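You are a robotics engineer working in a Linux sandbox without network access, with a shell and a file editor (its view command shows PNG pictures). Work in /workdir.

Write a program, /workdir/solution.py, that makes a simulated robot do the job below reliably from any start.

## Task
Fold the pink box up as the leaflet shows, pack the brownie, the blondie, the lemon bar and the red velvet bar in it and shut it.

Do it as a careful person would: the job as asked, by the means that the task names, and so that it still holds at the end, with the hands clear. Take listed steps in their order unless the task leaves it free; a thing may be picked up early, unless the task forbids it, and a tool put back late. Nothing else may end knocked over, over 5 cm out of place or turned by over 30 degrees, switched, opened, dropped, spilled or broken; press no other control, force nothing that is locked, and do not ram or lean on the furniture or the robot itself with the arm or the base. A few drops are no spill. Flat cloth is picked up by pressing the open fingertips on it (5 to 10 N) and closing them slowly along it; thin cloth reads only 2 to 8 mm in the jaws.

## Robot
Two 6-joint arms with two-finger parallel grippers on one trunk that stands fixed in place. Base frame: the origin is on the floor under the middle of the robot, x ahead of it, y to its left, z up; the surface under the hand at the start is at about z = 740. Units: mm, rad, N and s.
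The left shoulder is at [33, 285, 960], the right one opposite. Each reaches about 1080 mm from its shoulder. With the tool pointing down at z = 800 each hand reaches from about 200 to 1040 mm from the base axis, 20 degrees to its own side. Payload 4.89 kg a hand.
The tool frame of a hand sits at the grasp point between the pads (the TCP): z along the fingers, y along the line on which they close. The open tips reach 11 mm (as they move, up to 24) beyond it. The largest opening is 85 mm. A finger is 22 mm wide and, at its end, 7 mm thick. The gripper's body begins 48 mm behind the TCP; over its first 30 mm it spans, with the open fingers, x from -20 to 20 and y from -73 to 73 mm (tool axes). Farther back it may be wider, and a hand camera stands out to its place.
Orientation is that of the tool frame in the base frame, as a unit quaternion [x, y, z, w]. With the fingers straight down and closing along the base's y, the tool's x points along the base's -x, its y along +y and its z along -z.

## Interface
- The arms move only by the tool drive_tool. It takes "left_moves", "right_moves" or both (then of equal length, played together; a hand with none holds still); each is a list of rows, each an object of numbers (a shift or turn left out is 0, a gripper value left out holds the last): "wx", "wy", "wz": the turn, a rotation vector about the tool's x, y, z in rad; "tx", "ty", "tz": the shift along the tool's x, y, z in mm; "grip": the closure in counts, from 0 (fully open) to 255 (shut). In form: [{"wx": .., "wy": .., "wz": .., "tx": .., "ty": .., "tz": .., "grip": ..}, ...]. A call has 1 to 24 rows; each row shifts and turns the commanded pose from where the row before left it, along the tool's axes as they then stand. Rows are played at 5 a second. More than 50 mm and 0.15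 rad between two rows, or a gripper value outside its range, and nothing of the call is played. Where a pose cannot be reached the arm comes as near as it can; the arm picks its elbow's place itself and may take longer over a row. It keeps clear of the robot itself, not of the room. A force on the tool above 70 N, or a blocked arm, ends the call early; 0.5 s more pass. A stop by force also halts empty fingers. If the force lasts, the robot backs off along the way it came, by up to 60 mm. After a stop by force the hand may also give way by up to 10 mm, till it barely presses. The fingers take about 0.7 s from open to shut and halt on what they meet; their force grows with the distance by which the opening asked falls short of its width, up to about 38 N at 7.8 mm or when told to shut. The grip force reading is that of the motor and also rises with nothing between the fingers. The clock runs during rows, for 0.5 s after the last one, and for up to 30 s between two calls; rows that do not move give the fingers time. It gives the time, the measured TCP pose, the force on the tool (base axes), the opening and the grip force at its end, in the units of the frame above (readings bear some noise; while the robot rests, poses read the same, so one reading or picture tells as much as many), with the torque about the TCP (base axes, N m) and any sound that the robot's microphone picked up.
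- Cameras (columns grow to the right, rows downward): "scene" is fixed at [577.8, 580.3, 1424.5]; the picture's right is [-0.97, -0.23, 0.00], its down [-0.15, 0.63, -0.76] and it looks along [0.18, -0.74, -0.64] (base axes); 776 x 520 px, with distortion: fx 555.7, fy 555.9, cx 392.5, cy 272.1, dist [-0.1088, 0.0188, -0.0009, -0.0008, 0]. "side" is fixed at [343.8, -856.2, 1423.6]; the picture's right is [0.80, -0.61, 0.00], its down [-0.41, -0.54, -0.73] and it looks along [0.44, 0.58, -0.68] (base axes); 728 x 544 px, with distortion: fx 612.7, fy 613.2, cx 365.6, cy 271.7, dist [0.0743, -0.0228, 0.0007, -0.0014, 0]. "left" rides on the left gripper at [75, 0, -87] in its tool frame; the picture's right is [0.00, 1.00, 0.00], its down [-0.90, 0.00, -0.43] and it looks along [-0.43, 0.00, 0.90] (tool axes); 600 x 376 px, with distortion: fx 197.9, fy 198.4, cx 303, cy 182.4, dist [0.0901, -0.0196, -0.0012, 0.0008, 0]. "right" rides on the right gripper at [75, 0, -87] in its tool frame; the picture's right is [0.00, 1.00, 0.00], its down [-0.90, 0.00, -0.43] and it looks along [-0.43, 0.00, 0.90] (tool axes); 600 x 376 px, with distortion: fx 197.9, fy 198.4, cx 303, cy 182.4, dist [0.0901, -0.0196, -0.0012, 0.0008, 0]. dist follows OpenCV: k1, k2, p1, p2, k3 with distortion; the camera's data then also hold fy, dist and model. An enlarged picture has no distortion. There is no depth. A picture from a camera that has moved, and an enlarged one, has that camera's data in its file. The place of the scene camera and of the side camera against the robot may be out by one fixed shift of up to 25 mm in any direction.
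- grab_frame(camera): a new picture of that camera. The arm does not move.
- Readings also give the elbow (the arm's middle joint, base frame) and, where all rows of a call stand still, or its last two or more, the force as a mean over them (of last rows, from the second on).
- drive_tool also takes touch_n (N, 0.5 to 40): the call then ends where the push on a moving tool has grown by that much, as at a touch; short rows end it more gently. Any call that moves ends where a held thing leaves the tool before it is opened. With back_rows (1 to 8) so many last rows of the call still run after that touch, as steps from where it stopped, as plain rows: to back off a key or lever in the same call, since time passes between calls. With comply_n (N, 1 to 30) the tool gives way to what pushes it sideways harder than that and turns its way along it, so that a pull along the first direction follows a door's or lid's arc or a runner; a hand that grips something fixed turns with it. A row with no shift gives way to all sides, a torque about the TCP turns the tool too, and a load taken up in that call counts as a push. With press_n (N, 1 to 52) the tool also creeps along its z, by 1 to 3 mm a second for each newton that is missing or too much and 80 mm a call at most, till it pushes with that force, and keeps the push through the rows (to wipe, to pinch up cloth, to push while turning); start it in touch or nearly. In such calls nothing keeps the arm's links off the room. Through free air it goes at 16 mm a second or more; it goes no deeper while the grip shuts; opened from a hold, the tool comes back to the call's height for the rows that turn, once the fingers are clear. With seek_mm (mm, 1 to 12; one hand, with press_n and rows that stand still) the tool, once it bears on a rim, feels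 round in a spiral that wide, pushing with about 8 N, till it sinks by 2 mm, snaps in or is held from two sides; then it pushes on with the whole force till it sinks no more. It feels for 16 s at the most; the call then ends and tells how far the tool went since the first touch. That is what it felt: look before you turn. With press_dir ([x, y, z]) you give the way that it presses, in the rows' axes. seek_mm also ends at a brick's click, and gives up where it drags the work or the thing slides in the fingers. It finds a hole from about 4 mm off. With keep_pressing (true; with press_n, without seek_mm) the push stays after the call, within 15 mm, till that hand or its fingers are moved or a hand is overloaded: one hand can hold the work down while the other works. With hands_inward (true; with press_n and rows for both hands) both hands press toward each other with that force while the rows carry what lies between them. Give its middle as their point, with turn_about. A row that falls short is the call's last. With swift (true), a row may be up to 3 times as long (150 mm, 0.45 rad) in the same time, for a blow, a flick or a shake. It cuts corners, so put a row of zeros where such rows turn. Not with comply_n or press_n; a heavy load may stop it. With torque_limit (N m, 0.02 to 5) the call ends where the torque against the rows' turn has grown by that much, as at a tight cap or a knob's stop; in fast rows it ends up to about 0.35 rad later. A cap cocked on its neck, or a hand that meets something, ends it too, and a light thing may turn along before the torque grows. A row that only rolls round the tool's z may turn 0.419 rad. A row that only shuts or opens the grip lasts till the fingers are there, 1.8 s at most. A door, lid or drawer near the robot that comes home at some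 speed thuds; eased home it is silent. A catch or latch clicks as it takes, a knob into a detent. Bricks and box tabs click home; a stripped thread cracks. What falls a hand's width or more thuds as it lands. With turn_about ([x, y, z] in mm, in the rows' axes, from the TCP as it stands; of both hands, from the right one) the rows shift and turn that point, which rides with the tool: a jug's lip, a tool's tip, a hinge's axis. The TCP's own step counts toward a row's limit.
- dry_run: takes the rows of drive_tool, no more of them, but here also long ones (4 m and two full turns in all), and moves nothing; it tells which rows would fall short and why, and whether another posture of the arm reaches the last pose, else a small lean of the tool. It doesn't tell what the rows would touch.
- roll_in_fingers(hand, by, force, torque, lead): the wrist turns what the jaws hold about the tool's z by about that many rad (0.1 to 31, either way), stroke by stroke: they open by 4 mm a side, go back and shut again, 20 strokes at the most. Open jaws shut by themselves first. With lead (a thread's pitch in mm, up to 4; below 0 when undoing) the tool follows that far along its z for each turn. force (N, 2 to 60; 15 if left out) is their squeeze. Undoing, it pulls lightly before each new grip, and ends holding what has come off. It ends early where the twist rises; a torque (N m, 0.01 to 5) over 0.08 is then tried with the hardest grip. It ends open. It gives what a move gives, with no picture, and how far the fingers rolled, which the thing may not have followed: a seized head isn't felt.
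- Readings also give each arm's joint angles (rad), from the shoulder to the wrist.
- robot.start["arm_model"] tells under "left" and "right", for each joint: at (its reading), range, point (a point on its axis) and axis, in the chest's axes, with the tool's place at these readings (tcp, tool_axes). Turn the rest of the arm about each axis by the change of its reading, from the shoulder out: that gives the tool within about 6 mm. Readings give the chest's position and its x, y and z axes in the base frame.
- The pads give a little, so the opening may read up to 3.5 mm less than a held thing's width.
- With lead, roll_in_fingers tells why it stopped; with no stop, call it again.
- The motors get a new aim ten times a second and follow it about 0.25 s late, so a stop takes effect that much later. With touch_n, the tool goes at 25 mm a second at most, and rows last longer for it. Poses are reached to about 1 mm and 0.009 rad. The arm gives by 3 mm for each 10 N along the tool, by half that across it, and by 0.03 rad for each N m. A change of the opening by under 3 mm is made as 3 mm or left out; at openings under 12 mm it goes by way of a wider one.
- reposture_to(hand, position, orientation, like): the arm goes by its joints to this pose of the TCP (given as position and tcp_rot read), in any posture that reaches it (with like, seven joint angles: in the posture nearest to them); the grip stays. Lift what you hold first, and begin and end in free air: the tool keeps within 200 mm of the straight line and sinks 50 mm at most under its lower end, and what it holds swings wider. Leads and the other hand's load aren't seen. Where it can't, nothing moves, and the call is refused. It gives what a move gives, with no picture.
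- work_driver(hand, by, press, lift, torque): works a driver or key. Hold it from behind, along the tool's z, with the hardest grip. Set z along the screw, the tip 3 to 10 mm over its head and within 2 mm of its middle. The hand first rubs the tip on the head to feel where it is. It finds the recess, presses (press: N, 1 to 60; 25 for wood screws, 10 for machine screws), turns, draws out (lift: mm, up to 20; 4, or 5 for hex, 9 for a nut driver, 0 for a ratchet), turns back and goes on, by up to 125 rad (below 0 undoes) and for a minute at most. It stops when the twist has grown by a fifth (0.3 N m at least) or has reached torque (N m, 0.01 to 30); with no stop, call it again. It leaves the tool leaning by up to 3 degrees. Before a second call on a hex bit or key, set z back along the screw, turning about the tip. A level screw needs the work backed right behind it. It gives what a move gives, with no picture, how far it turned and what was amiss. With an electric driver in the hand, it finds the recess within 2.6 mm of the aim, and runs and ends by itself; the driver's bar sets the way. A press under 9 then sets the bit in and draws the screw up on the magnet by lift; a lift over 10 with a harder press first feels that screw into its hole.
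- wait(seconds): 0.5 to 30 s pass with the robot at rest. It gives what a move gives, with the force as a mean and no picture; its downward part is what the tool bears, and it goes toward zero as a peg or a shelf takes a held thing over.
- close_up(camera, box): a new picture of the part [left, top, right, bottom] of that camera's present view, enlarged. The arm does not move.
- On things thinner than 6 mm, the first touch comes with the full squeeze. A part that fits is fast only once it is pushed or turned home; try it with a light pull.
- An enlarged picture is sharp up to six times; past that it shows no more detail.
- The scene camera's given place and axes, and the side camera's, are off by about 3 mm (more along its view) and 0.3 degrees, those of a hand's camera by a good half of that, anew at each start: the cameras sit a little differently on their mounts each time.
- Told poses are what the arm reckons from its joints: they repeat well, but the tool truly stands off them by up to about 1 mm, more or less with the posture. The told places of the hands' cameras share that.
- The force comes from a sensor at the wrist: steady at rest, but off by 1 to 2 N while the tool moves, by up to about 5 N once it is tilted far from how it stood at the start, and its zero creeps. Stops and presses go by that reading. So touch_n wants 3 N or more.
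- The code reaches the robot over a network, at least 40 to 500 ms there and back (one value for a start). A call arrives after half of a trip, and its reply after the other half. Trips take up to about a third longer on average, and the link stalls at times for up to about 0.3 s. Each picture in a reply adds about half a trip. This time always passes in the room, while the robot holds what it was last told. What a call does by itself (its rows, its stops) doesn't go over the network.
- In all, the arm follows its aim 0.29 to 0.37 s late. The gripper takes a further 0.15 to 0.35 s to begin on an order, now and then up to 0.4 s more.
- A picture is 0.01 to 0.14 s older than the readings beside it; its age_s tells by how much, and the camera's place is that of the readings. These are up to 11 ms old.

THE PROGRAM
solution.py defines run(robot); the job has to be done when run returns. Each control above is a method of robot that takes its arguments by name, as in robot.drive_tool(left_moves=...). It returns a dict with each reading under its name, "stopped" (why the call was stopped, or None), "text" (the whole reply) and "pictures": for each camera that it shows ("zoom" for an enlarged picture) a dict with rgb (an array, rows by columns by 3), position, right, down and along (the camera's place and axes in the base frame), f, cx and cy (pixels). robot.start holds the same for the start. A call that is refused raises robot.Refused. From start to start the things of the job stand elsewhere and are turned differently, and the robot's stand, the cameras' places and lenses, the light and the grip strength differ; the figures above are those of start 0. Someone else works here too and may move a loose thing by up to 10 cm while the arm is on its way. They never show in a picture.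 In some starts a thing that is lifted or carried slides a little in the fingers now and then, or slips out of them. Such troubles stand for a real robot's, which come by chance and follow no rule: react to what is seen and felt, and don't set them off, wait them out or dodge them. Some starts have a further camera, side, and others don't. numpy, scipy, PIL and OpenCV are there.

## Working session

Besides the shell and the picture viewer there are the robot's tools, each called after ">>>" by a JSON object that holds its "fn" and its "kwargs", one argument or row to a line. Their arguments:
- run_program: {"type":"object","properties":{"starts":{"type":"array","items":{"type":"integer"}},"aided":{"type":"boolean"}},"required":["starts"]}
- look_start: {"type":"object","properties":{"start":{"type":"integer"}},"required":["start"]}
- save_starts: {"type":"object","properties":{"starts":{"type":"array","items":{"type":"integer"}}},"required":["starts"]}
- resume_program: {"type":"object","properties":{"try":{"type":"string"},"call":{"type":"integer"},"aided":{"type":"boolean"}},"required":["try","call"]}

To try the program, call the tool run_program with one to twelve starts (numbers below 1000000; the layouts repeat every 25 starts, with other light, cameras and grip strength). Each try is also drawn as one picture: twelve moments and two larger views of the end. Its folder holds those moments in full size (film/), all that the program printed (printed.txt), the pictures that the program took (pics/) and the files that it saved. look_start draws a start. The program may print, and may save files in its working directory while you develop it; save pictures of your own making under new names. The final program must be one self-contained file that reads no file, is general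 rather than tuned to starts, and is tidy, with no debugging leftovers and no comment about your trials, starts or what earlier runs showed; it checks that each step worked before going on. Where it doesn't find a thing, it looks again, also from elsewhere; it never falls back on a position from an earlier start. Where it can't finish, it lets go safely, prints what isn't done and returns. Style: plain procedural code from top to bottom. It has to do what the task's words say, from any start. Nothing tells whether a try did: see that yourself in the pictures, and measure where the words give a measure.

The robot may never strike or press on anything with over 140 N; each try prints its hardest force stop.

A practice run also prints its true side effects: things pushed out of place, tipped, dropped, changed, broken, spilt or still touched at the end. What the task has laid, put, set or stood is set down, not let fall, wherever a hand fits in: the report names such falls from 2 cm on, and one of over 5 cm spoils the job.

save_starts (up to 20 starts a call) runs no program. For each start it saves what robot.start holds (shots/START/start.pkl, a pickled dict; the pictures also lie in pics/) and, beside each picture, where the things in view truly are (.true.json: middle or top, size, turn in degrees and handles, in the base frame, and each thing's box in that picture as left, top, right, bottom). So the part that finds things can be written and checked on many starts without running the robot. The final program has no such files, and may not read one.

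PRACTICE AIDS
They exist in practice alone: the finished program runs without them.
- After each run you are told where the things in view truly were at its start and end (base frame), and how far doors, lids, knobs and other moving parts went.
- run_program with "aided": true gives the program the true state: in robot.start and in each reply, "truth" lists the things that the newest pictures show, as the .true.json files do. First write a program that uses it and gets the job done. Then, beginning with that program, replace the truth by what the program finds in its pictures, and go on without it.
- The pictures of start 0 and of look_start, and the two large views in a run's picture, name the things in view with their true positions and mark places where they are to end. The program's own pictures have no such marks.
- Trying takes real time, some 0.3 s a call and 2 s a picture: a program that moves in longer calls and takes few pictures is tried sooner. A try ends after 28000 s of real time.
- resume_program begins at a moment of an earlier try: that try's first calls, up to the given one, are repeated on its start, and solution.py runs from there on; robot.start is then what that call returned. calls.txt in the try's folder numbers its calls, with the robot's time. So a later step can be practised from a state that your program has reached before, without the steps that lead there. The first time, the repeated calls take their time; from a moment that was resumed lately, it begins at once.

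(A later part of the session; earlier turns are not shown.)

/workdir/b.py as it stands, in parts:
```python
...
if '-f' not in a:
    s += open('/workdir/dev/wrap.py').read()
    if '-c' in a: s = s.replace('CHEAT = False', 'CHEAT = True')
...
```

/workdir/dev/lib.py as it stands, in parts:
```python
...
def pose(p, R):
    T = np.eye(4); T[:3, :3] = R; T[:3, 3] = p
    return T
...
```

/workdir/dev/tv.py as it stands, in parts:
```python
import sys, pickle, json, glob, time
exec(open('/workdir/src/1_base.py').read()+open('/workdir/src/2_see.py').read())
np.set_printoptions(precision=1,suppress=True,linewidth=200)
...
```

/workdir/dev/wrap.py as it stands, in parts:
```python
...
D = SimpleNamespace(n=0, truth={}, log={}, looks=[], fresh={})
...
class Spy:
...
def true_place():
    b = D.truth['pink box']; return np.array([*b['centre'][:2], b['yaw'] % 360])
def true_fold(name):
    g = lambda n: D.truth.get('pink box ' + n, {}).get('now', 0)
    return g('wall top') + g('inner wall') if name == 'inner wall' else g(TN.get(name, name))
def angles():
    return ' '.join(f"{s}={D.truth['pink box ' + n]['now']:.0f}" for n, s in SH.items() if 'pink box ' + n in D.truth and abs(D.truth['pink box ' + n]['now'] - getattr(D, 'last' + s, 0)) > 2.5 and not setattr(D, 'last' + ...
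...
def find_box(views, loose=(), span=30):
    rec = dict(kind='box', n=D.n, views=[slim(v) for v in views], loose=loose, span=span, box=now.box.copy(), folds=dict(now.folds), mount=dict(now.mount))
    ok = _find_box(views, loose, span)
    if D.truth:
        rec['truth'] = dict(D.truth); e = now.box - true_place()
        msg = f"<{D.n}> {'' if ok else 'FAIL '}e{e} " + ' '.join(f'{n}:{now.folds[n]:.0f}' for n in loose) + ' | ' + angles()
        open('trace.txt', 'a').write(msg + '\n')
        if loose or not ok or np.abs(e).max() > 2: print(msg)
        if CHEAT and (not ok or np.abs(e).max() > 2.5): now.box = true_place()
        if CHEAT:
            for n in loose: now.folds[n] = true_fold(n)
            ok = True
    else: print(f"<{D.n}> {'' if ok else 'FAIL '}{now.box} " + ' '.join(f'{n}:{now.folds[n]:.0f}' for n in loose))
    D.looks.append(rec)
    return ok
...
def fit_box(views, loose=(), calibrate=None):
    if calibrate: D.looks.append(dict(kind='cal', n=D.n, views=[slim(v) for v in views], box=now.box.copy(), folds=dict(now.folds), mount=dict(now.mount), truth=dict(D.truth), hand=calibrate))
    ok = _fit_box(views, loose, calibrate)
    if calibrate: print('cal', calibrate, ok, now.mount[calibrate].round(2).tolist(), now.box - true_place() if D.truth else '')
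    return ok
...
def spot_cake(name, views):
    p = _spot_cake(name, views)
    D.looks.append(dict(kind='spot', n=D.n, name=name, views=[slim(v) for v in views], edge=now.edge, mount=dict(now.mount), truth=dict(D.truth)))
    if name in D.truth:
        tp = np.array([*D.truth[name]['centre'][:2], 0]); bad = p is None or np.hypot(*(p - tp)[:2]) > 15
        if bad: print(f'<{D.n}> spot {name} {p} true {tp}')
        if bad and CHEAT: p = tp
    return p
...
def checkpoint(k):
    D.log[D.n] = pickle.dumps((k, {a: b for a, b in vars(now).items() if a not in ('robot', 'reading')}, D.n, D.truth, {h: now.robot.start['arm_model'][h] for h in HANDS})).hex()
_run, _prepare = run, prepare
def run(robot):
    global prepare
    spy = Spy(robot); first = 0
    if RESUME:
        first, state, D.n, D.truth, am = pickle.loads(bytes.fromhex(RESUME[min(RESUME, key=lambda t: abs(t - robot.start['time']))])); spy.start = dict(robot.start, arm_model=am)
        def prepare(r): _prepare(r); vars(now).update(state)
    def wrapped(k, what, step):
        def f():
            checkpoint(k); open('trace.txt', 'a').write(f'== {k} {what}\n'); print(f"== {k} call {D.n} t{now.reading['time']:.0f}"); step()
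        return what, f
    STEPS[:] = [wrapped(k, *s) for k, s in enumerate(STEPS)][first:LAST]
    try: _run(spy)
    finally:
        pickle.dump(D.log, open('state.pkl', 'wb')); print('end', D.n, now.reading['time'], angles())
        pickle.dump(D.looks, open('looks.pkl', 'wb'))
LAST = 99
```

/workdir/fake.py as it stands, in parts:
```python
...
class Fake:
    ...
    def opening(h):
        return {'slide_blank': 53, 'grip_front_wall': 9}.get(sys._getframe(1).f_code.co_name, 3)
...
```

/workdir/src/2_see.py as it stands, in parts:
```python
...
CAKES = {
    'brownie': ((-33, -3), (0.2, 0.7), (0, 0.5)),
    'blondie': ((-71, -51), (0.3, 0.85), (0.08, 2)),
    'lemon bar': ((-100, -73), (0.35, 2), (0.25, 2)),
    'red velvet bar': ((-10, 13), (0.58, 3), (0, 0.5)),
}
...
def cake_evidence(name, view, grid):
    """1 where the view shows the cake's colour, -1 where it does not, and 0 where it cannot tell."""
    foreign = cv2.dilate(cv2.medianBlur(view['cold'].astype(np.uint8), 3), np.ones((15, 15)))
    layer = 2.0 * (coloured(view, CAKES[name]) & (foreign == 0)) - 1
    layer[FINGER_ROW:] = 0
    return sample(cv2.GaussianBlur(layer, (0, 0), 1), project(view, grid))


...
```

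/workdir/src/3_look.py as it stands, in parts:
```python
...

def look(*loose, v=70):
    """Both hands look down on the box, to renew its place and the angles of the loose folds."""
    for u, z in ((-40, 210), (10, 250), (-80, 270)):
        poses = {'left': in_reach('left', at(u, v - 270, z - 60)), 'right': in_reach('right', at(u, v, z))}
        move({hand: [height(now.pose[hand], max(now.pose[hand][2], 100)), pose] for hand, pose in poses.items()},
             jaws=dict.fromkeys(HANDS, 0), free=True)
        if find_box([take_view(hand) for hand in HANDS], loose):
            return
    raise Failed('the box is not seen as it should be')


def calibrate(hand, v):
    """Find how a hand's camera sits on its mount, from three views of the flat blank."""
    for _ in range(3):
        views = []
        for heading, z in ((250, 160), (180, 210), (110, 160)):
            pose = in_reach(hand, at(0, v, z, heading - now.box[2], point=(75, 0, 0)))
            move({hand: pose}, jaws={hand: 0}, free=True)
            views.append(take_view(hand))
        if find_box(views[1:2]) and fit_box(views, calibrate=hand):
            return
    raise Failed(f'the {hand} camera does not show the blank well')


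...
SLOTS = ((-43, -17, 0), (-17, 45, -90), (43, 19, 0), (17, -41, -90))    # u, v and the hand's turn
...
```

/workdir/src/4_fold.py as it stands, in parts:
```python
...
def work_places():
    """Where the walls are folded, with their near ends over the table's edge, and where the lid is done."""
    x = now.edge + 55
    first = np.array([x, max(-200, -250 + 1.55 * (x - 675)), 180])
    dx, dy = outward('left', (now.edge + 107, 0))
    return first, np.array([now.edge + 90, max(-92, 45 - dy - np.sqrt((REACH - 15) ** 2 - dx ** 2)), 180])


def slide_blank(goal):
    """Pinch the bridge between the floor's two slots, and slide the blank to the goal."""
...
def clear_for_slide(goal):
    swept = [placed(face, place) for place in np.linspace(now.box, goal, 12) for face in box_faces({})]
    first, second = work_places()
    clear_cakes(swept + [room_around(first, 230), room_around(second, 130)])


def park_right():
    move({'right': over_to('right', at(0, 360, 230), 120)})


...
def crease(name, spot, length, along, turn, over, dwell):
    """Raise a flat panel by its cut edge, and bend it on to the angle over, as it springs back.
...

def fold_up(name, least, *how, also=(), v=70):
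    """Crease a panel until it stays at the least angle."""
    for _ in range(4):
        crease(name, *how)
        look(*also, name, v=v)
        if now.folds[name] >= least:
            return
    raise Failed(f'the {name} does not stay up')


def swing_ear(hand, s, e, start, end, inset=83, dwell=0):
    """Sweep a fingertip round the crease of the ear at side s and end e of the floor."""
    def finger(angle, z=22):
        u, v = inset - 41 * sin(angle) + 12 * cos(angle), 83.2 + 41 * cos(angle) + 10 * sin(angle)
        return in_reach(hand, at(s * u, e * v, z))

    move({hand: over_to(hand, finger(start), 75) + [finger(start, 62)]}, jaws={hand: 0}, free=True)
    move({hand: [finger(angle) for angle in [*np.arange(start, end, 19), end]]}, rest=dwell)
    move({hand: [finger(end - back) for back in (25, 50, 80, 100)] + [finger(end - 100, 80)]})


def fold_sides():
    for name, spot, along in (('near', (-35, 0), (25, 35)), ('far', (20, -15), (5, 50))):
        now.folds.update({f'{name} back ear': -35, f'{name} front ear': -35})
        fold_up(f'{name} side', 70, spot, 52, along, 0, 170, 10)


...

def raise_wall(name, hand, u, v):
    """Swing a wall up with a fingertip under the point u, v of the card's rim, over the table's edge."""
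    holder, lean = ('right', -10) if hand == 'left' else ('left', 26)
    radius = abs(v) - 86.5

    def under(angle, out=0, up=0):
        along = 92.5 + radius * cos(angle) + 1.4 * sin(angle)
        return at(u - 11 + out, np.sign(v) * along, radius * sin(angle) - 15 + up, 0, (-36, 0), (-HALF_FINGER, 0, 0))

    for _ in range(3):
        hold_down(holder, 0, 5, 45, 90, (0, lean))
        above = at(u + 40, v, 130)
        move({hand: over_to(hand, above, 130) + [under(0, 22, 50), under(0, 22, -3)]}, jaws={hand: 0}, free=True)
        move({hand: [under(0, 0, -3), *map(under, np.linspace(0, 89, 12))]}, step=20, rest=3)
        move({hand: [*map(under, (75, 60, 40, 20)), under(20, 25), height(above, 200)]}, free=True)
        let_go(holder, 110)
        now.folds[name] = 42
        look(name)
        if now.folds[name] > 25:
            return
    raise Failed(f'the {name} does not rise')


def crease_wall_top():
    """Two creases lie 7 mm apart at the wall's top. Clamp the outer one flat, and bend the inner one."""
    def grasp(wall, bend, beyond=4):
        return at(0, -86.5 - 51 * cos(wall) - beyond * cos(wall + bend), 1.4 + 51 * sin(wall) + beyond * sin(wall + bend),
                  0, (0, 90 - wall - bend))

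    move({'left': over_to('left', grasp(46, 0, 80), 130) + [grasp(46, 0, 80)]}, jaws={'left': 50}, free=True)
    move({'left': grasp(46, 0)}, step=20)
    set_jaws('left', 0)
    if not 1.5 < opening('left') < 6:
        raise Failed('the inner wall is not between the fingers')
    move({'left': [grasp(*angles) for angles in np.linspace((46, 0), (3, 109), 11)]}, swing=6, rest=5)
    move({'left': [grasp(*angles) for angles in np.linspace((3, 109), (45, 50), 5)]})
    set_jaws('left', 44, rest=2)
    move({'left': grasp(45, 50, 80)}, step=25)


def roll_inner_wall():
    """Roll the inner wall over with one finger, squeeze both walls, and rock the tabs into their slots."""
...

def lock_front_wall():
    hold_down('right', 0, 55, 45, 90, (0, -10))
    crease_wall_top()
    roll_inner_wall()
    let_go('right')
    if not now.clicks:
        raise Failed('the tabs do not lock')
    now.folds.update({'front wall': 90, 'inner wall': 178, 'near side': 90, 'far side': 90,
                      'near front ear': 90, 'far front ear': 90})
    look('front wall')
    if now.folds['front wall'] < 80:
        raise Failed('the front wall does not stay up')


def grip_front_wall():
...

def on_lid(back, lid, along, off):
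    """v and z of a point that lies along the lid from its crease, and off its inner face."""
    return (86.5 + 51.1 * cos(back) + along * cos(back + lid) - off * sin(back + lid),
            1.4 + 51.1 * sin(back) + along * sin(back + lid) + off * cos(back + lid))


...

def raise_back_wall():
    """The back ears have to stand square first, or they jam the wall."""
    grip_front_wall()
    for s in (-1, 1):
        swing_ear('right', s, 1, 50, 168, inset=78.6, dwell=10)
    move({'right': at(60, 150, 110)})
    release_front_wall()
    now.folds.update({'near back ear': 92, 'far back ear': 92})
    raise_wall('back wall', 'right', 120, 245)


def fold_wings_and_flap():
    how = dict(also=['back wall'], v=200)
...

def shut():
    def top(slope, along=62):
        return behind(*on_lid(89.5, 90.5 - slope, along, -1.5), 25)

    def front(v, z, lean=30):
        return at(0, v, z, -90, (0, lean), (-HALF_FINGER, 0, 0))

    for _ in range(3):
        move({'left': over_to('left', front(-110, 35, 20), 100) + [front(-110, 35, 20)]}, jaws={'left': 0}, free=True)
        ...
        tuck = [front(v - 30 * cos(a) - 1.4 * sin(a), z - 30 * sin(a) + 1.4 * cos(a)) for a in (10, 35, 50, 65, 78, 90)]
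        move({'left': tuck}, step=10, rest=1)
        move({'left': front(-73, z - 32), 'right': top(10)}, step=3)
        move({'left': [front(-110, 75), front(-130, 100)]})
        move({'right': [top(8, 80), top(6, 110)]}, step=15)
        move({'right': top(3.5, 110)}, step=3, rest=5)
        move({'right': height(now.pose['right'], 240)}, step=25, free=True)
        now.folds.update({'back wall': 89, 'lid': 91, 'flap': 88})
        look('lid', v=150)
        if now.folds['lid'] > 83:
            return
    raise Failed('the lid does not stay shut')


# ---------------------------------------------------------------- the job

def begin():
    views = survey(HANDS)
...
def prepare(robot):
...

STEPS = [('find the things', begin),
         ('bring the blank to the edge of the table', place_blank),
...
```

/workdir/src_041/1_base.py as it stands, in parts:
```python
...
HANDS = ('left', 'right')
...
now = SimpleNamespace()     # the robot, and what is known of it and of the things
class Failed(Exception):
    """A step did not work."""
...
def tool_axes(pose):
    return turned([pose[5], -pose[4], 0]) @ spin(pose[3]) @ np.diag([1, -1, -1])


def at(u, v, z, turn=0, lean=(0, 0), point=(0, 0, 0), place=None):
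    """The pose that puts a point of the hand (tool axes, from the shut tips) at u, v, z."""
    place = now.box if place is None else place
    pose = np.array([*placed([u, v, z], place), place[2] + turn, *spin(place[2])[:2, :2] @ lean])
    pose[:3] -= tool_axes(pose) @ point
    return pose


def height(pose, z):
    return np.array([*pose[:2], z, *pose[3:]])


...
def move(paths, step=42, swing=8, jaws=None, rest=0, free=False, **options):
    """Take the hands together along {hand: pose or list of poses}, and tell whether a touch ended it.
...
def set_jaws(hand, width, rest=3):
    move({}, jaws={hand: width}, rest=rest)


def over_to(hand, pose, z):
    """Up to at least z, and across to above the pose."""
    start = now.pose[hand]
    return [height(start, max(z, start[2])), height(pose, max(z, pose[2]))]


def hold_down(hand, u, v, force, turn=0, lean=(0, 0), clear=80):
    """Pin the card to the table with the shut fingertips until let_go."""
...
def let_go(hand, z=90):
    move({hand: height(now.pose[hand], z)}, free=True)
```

```bash
cd /workdir; python3 - <<'E'
p='src/2_see.py'; s=open(p).read()
s=s.replace("np.ones((15, 15))","np.ones((21, 21))")
open(p,'w').write(s)

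p='src/4_fold.py'; s=open(p).read()
def cut(a,b,new=''):
    global s
    i=s.index(a); j=s.index(b,i); s=s[:i]+new+s[j:]
cut("def fold_up(","def swing_ear(")
cut("def fold_sides():","def raise_wall(",'''def fold_side(name, spot, along):
    now.folds.update({f'{name} back ear': -35, f'{name} front ear': -35})
    crease(f'{name} side', spot, 52, along, 0, 170, 10)


def fold_ears(end):
    holder, worker, e = ('left', 'right', 1) if end == 'back' else ('right', 'left', -1)
    hold_down(holder, 0, -112 * e, 25)
    for name, s in ((f'far {end} ear', -1), (f'near {end} ear', 1)):
        if now.folds[name] < 40:
            swing_ear(worker, s, e, -62, 160)
            now.folds[name] = 78
    let_go(holder)


''')
cut("    for _ in range(3):\n        hold_down(holder, 0, 5, 45","def crease_wall_top",'''    hold_down(holder, 0, 5, 45, 90, (0, lean))
    above = at(u + 40, v, 130)
    move({hand: over_to(hand, above, 130) + [under(0, 22, 50), under(0, 22, -3)]}, jaws={hand: 0}, free=True)
    move({hand: [under(0, 0, -3), *map(under, np.linspace(0, 89, 12))]}, step=20, rest=3)
    move({hand: [*map(under, (75, 60, 40, 20)), under(20, 25), height(above, 200)]}, free=True)
    let_go(holder, 110)
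    now.folds[name] = 46 if name == 'front wall' else 30


''')
cut("def lock_front_wall():","def on_lid(",'''def lock_front_wall():
    hold_down('right', 0, 55, 45, 90, (0, -10))
    if now.folds['inner wall'] < 20:
        crease_wall_top()
        now.folds['inner wall'] = 60
    roll_inner_wall()
    let_go('right')
    if not now.clicks:
        raise Failed('the tabs do not lock')
    now.folds.update({'front wall': 90, 'inner wall': 178, 'near side': 90, 'far side': 90,
                      'near front ear': 90, 'far front ear': 90})


''')
cut("def raise_back_wall():","def shut():",'''def raise_back_wall():
    """The back ears have to stand square first, or they jam the wall."""
    grip_wall(0, -83)
    for s in (-1, 1):
        swing_ear('right', s, 1, 50, 168, inset=78.6, dwell=10)
    move({'right': at(60, 150, 110)})
    release_wall()
    now.folds.update({'near back ear': 92, 'far back ear': 92})
    raise_wall('back wall', 'right', 120, 245)


''')
# shut: no inner loop
i=s.index("    for _ in range(3):\n        move({'left': over_to('left', front("); j=s.index("        look('lid', v=150)")
body=''.join(l[4:]+'\n' for l in s[i:j].split('\n')[1:-1])
k=s.index("\n\n# ---------------------------------------------------------------- the job")
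s=s[:i]+body+s[k:]
s=s.replace('''def park_right():''','''def grip_wall(u, v):
    above = at(u, v, 80, 90 if u else 0)
    move({'left': over_to('left', above, 80) + [above]}, jaws={'left': 30}, free=True)
    move({'left': height(above, 25)}, step=20)
    set_jaws('left', 0)
    if not 1.5 < opening('left') < 14:
        raise Failed('the wall is not between the fingers')


def release_wall():
    set_jaws('left', 30, rest=2)
    let_go('left', 80)


def bring_to(goal):
    """Move the box to the goal, unless it is about there, by what there is to take hold of."""
    for _ in range(4):
        if np.all(np.abs(now.box - goal) < (9, 25, 6)):
            return
        if now.folds['near side'] < 60:
            clear_for_slide(goal)
            slide_blank(goal)
        else:
            u, v = (0, -83) if now.folds['front wall'] > 80 else (82, 30)
            park_right()
            grip_wall(u, v)
            move({'left': [at(u, v, 25.5, 90 if u else 0, place=place) for place in np.linspace(now.box, goal, 5)]},
                 step=20, swing=4)
            now.box = goal
            release_wall()
        look()
    raise Failed('the box does not come to its place')


def park_right():''')
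k=s.index("STEPS = [")
s=s[:k]+'''def withdraw():
    """Set down a cake that is still held, let go, and take both hands clear of the box."""
    if now.set_down is not None:
        move({'left': over_to('left', now.set_down, 0) + [now.set_down]}, step=20, touch_n=4)
        now.set_down = None
    for hand in HANDS:
        if opening(hand) > 1:
            set_jaws(hand, opening(hand) + 10)
        back = now.pose[hand] - [*30 * tool_axes(now.pose[hand])[:, 2], 0, 0, 0]
        if back[2] < 240:
            move({hand: [back, height(back, 240)]}, step=20, free=True)


def carry_out(work, arguments, place, angles):
    """Do a step with the box at its work place, until the folds are seen to stay at these angles or more."""
    for _ in range(4):
        try:
            if place is not None:
                bring_to(work_places()[place])
            work(*arguments)
            trouble = None
        except (Failed, now.robot.Refused) as failure:
            trouble = failure
            withdraw()
        if trouble or angles:
            look(*angles)
        low = [name for name, least in angles.items() if now.folds[name] < least]
        if not trouble and not low:
            return
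    raise Failed(trouble or f'the {low[0]} does not stay folded')


STEPS = [
    ('find the things', begin, (), None, {}),
    ('bring the blank to the edge of the table', place_blank, (), None, {}),
    ('fold the near side up', fold_side, ('near', (-35, 0), (25, 35)), 0, {'near side': 70}),
    ('fold the far side up', fold_side, ('far', (20, -15), (5, 50)), 0, {'far side': 70}),
    *((f'fold the {end} ears in', fold_ears, (end,), 0,
       {'near side': 50, 'far side': 50, f'far {end} ear': 40, f'near {end} ear': 40}) for end in ('back', 'front')),
    ('raise the front wall', raise_wall, ('front wall', 'left', 82.5, -128.5), 0, {'front wall': 25}),
    ('roll the inner wall over and lock it', lock_front_wall, (), None, {'front wall': 80}),
    ('raise the back wall', raise_back_wall, (), 1, {'back wall': 18}),
    ('fold the near wing', crease, ('near wing', (-20, 205), 43.5, (245, 255), 0, 178, 10), 1,
     {'back wall': 0, 'near wing': 80}),
    ('fold the far wing', crease, ('far wing', (10, 205), 43.5, (235, 265), 0, 178, 10), 1,
     {'back wall': 0, 'far wing': 80}),
    ('fold the flap', crease, ('flap', (10, 205), 43.3, (0, 0), 90, 115, 4), 1, {'back wall': 0, 'flap': 40}),
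    *((f'pack the {name}', pack, (name, slot), 1, {}) for name, slot in zip(CAKES, SLOTS)),
    ('shut the lid', shut, (), None, {'lid': 82}),
]


def run(robot):
    prepare(robot)
    for number, (_, *how) in enumerate(STEPS):
        try:
            carry_out(*how)
        except (Failed, robot.Refused) as reason:
            print(f'Stopped, as {reason}. Not done:', '; '.join(step[0] for step in STEPS[number:]))
            return
    print('The box is folded, packed and shut.')
'''
open(p,'w').write(s)

p='src/3_look.py'; s=open(p).read()
s=s.replace('''def look(*loose, v=70):
    """Both hands look down on the box, to renew its place and the angles of the loose folds."""
''','''def look(*loose):
    """Both hands look down on the box, to renew its place and the angles of the loose folds."""
    v = 150 if 'lid' in loose else 200 if now.folds['back wall'] else 70
''')
open(p,'w').write(s)

p='dev/wrap.py'; s=open(p).read()
i=s.index("    def wrapped(k, what, step):"); j=s.index("    try: _run(spy)")
s=s[:i]+'''    order = iter(range(first, 99)); names = [st[0] for st in STEPS]
    def carry_out(*how):
        k = next(order); checkpoint(k); open('trace.txt', 'a').write(f'== {k} {names[k]}\\n'); print(f"={k}@{D.n}", end=' '); _carry_out(*how)
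    STEPS[:] = STEPS[first:LAST]
'''+s[j:]
s=s.replace("    global prepare\n","    global prepare, carry_out\n").replace("_run, _prepare = run, prepare","""_withdraw = withdraw
def withdraw():
    m = f'<{D.n}> WITHDRAW {sys.exc_info()[1]}'; print(m[:200]); open('trace.txt', 'a').write(m + '\\n'); _withdraw()
_run, _prepare, _carry_out = run, prepare, carry_out""")
s=s.replace("if loose or not ok or np.abs(e).max() > 2: print(msg)","if not ok or (np.abs(e).max() > 2.5 and len(views) > 1) or any(abs(now.folds[n] - true_fold(n)) > 9 for n in loose): print(msg)")
s=s.replace("""    else: print(f"<{D.n}> {'' if ok else 'FAIL '}{now.box} " + ' '.join(f'{n}:{now.folds[n]:.0f}' for n in loose))""","""    else:
        msg = f"<{D.n}> {'' if ok else 'FAIL '}{now.box} " + ' '.join(f'{n}:{now.folds[n]:.0f}' for n in loose); open('trace.txt', 'a').write(msg + '\\n')
        if not ok: print(msg)""")
s=s.replace("    if calibrate: print('cal', calibrate, ok, now.mount[calibrate].round(2).tolist(), now.box - true_place() if D.truth else '')","    if calibrate: open('trace.txt', 'a').write(f\"cal {calibrate} {ok} {now.mount[calibrate].round(2).tolist()} {now.box - true_place() if D.truth else ''}\\n\")")
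s=s.replace("D.looks.append(dict(kind='spot', n=D.n, name=name,","D.looks.append(dict(kind='spot', box=now.box.copy(), folds=dict(now.folds), n=D.n, name=name,")
open(p,'w').write(s)
E
sed -n '/^def shut/,/^def withdraw/p' src/4_fold.py; cat fake.py
```

```text
def shut():
    def top(slope, along=62):
        return behind(*on_lid(89.5, 90.5 - slope, along, -1.5), 25)

    def front(v, z, lean=30):
        return at(0, v, z, -90, (0, lean), (-HALF_FINGER, 0, 0))

    move({'left': over_to('left', front(-110, 35, 20), 100) + [front(-110, 35, 20)]}, jaws={'left': 0}, free=True)
    move({'left': front(-90, 35, 20)})
    move({'right': height(now.pose['right'], 240)})
    push_lid_up()
    move({'right': [behind_lid(angle) for angle in (15, 30, 45, 52)] + [top(36)]}, step=20)
    move({'left': [front(-125, 50), front(-130, 110)], 'right': [top(30), top(17)]}, step=20, rest=1)
    _, v, z = felt('right', (-HALF_FINGER, 0, 0))
    slope = np.degrees(np.arctan2(z - 54, 87 - v))
    v, z = on_lid(89.5, 90.5 - slope, 163, 0)
    tuck = [front(v - 30 * cos(a) - 1.4 * sin(a), z - 30 * sin(a) + 1.4 * cos(a)) for a in (10, 35, 50, 65, 78, 90)]
    move({'left': tuck}, step=10, rest=1)
    move({'left': front(-73, z - 32), 'right': top(10)}, step=3)
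    move({'left': [front(-110, 75), front(-130, 100)]})
    move({'right': [top(8, 80), top(6, 110)]}, step=15)
    move({'right': top(3.5, 110)}, step=3, rest=5)
    move({'right': height(now.pose['right'], 240)}, step=25, free=True)
    now.folds.update({'back wall': 89, 'lid': 91, 'flap': 88})


# ---------------------------------------------------------------- the job

def begin():
    views = survey(HANDS)
    now.edge = find_edge(views)
    now.box = np.array([now.edge + 170, -180, 180])
    if not find_box(views, span=90):
        look()
    find_cakes(CAKES, views)


def place_blank():
    goal, _ = work_places()
    clear_for_slide(goal)
    move({'left': over_to('left', np.array([650, 280, 200, 180, 0, 0]), 100)})
    calibrate('right', 0)
    slide_blank(goal)
    move({'right': [height(now.pose['right'], 150), at(0, 280, 200)]})
    move({'left': height(now.pose['left'], 200)})
    calibrate('left', -70)
    look()


def prepare(robot):
    now.robot, now.reading = robot, robot.start
    now.pose = {hand: np.array([0, 0, 0, 180, 0, 0]) for hand in HANDS}
    now.pose = {hand: measured(hand) for hand in HANDS}
    now.mount = {hand: np.zeros(6) for hand in HANDS}
    now.folds = dict.fromkeys(PANELS, 0)
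    now.cakes, now.clicks, now.set_down = {}, 0, None


def withdraw():
"""kinematic dry run of src/*: reach, joint limits, clearance between the arms, with ideal vision"""
import sys, pickle, json, glob, numpy as np, os
sys.path.insert(0, '/workdir/dev'); import kin
from scipy.spatial.transform import Rotation as Rot
class Fake:
    class Refused(Exception): pass
    def __init__(s, n):
        s.start = d = pickle.load(open(f'/workdir/shots/{n}/start.pkl', 'rb')); s.truth = {}
        for f in glob.glob(f'/workdir/shots/{n}/pics/*.true.json'):
            for t in json.load(open(f))['things']: s.truth[t['name']] = t
        s.q = {h: np.array(d[h + '_joint angles'])[kin.J] for h in ('left', 'right')}
        s.T = {}; s.w = {'left': 85.2, 'right': 85.2}; s.t = 0; s.n = 0; s.seen = {}
        for h in s.q:
            T = np.eye(4); T[:3, :3] = Rot.from_quat(d[h + '_tcp_rot']).as_matrix(); T[:3, 3] = d[h + '_position']; s.T[h] = T
    def reply(s):
        r = dict(time=s.t, stopped=None, text='click', pictures={})
        for h in s.q:
            r.update({h + '_position': s.T[h][:3, 3].tolist(), h + '_tcp_rot': Rot.from_matrix(s.T[h][:3, :3]).as_quat().tolist(), h + '_ft_force': [0, 0, 50], h + '_ft_torque': [0, 0, 0], h + '_width': s.w[h], h + '_grip_force': 1})
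        return r
    def wait(s, seconds): return s.reply()
    def drive_tool(s, left_moves=None, right_moves=None, **kw):
        s.n += 1; M = {h: m for h, m in (('left', left_moves), ('right', right_moves)) if m}
        N = len(next(iter(M.values()))); assert 1 <= N <= 24; s.t += N * .2 + .8
        fr = sys._getframe(2); who = f'{fr.f_code.co_name}:{fr.f_lineno}'
        for _ in range(2): fr = fr.f_back; who += f'<{fr.f_code.co_name}:{fr.f_lineno}'
        msg = {}; best = (999,)
        for i in range(N):
            for h, m in M.items():
                r = m[i]; w = np.array([r.get(k, 0) for k in ('wx', 'wy', 'wz')]); t = np.array([r.get(k, 0) for k in ('tx', 'ty', 'tz')])
                if np.linalg.norm(t) > 50 or np.linalg.norm(w) > .15: msg[h + ' ROW TOO LONG'] = (i, np.linalg.norm(t).round(), np.linalg.norm(w).round(3))
                D = np.eye(4); D[:3, :3] = Rot.from_rotvec(w).as_matrix(); D[:3, 3] = t; s.T[h] = s.T[h] @ D
                if 'grip' in r: s.w[h] = float(np.interp(r['grip'], [0, 60, 100, 120, 160, 200, 240, 255], [85.2, 65.1, 52.5, 45.1, 31.1, 18.5, 4.8, 0]))
                s.q[h], e = kin.ik(h, s.T[h], s.q[h])
                L = kin.lim(h); mar = np.minimum(s.q[h] - L[:, 0], L[:, 1] - s.q[h])
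                if e > 1: msg[h + ' SHORT'] = (i, round(e), s.T[h][:3, 3].round().tolist())
                for j in range(6):
                    if mar[j] < (0.2 if j == 2 else 0.08): msg[f'{h} j{j+1}'] = (i, round(float(mar[j]), 2))
            C = {h: kin.caps(h, s.q[h], s.w[h]) for h in s.q}
            best = min(best, (*kin.clear(C['left'], C['right']), i))
        if best[0] < 22: msg['clear'] = (round(best[0]), *best[1:])
        if msg: print(f'   {s.n} {who}', msg)
        return s.reply()
def dry(n):
    f = Fake(n); G = {}; exec(compile(''.join(open(p).read() for p in sorted(glob.glob('/workdir/src/*.py'))), 'solution', 'exec'), G); now = G['now']
    cakes = {c: np.array([*f.truth[c]['centre'][:2], f.truth[c]['yaw']]) for c in G['CAKES']}
    edge = {0: 639, 1: 639, 8: 639, 5: 689}.get(n % 25, 589); first = []
    def find_box(views, loose=(), span=30):
        if not first: b = f.truth['pink box']; now.box = np.array([*b['centre'][:2], b['yaw'] % 360]); first.append(1)
        for k in loose: now.folds[k] = {'back wall': 36, 'flap': 60, 'inner wall': 70}.get(k, 90)
        return True
    def opening(h):
        return {'slide_blank': 53, 'grip_front_wall': 9}.get(sys._getframe(1).f_code.co_name, 3)
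    def measure_cake(name, view, near, z=0):
        if sys._getframe(1).f_code.co_name == 'carry_cake': cakes[name] = np.array(near, float)
        return cakes[name].copy()
    def sample(layer, grid):
        ok = grid[..., 0] > edge
        for c in [*cakes.values(), *[t['centre'] for k, t in f.truth.items() if 'peg' in k or 'tile' in k]]: ok &= np.hypot(grid[..., 0] - c[0], grid[..., 1] - c[1]) > 32
        return ok * 1.
    pa = G['put_aside']
    def put_aside(name, polygons):
        a = cakes[name]; g = G['cake_grasp'](name); pa(name, polygons); print('   aside', name, a.round(), '->', cakes[name].round(), 'heading', g[3].round(), 'lean', np.hypot(*g[4:]).round())
    G.update(take_view=lambda h: {'bare': 0}, project=lambda v, g: g, sample=sample, find_edge=lambda v: edge, find_box=find_box, fit_box=lambda *a, **k: True, opening=opening, measure_cake=measure_cake, spot_cake=lambda name, v: np.array([*cakes[name][:2], 0]), put_aside=put_aside)
    G['run'](f); print('   time', round(f.t), 'calls', f.n, [p.round().tolist() for p in G['work_places']()])
if __name__ == '__main__':
    for a in sys.argv[1:]: print('== start', a); dry(int(a))
```

```bash
cd /workdir; sed -i "s/'grip_front_wall': 9/'grip_wall': 9/" fake.py; python3 - <<'E'
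p='/workdir/src/4_fold.py'; s=open(p).read()
s=s.replace("None, {'lid': 82})","None, {'back wall': 75, 'lid': 82})")
open(p,'w').write(s)
E
python3 fake.py 0 1 3 7 13 14 2>&1 | cut -c1-200; python3 b.py
```

```text
== start 0
   aside lemon bar [757.  56.  82.] -> [687. 116. 174.] heading 90.0 lean 0.0
   194 lift:808<crease:837<carry_out:1068 {'clear': (11, 'cam', 'cam', 8)}
   198 crease:843<carry_out:1068<run:1105 {'clear': (22, 'cam', 'cam', 3)}
   199 crease:845<carry_out:1068<run:1105 {'clear': (22, 'cam', 'cam', 2)}
Stopped, as the back wall does not stay folded. Not done: shut the lid
   time 723 calls 330 [[694, -200, 180], [729, -92, 180]]
== start 1
   aside blondie [ 899.   62. -111.] -> [927. 248. 171.] heading 180.0 lean 4.0
   194 lift:808<crease:837<carry_out:1068 {'clear': (11, 'cam', 'cam', 8)}
   198 crease:843<carry_out:1068<run:1105 {'clear': (22, 'cam', 'cam', 3)}
   199 crease:845<carry_out:1068<run:1105 {'clear': (22, 'cam', 'cam', 2)}
   aside red velvet bar [986. 122. 104.] -> [903. 172. 195.] heading 194.0 lean 22.0
Stopped, as the back wall does not stay folded. Not done: shut the lid
   time 745 calls 343 [[694, -200, 180], [729, -92, 180]]
== start 3
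   aside blondie [832.  33.  -9.] -> [753.  92. 172.] heading 90.0 lean 0.0
   aside lemon bar [664.  27. -37.] -> [641. 120. 149.] heading 90.0 lean 0.0
   206 lift:808<crease:837<carry_out:1068 {'clear': (11, 'cam', 'cam', 8)}
   210 crease:843<carry_out:1068<run:1105 {'clear': (22, 'cam', 'cam', 3)}
   211 crease:845<carry_out:1068<run:1105 {'clear': (22, 'cam', 'cam', 2)}
Stopped, as the back wall does not stay folded. Not done: shut the lid
   time 744 calls 341 [[644, -200, 180], [679, -92, 180]]
== start 7
   182 lift:808<crease:837<carry_out:1068 {'clear': (11, 'cam', 'cam', 8)}
   186 crease:843<carry_out:1068<run:1105 {'clear': (22, 'cam', 'cam', 3)}
   187 crease:845<carry_out:1068<run:1105 {'clear': (22, 'cam', 'cam', 2)}
   aside brownie [940. 156. -99.] -> [913. 248. 176.] heading 171.0 lean 6.0
Stopped, as the back wall does not stay folded. Not done: shut the lid
   time 718 calls 329 [[644, -200, 180], [679, -92, 180]]
== start 13
   182 lift:808<crease:837<carry_out:1068 {'clear': (11, 'cam', 'cam', 8)}
   186 crease:843<carry_out:1068<run:1105 {'clear': (22, 'cam', 'cam', 3)}
   187 crease:845<carry_out:1068<run:1105 {'clear': (22, 'cam', 'cam', 2)}
   aside lemon bar [973.  86. 156.] -> [881. 112. 156.] heading 156.0 lean 18.0
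Stopped, as the back wall does not stay folded. Not done: shut the lid
   time 724 calls 332 [[644, -200, 180], [679, -92, 180]]
== start 14
   aside blondie [650.  52. -74.] -> [649. 148. 113.] heading 90.0 lean 0.0
   aside brownie [797.  48.  94.] -> [853. 128. 101.] heading 90.0 lean 0.0
   205 lift:808<crease:837<carry_out:1068 {'clear': (11, 'cam', 'cam', 8)}
   209 crease:843<carry_out:1068<run:1105 {'clear': (22, 'cam', 'cam', 3)}
   210 crease:845<carry_out:1068<run:1105 {'clear': (22, 'cam', 'cam', 2)}
   aside red velvet bar [993.  20. 150.] -> [877.  80. 151.] heading 150.0 lean 30.0
Stopped, as the back wall does not stay folded. Not done: shut the lid
   time 759 calls 353 [[644, -200, 180], [679, -92, 180]]
```

```bash
cd /workdir; sed -i "s/{'back wall': 36, 'flap': 60/{'back wall': max(36, now.folds[k]), 'flap': 60/" fake.py
```

```text
(no output)
```

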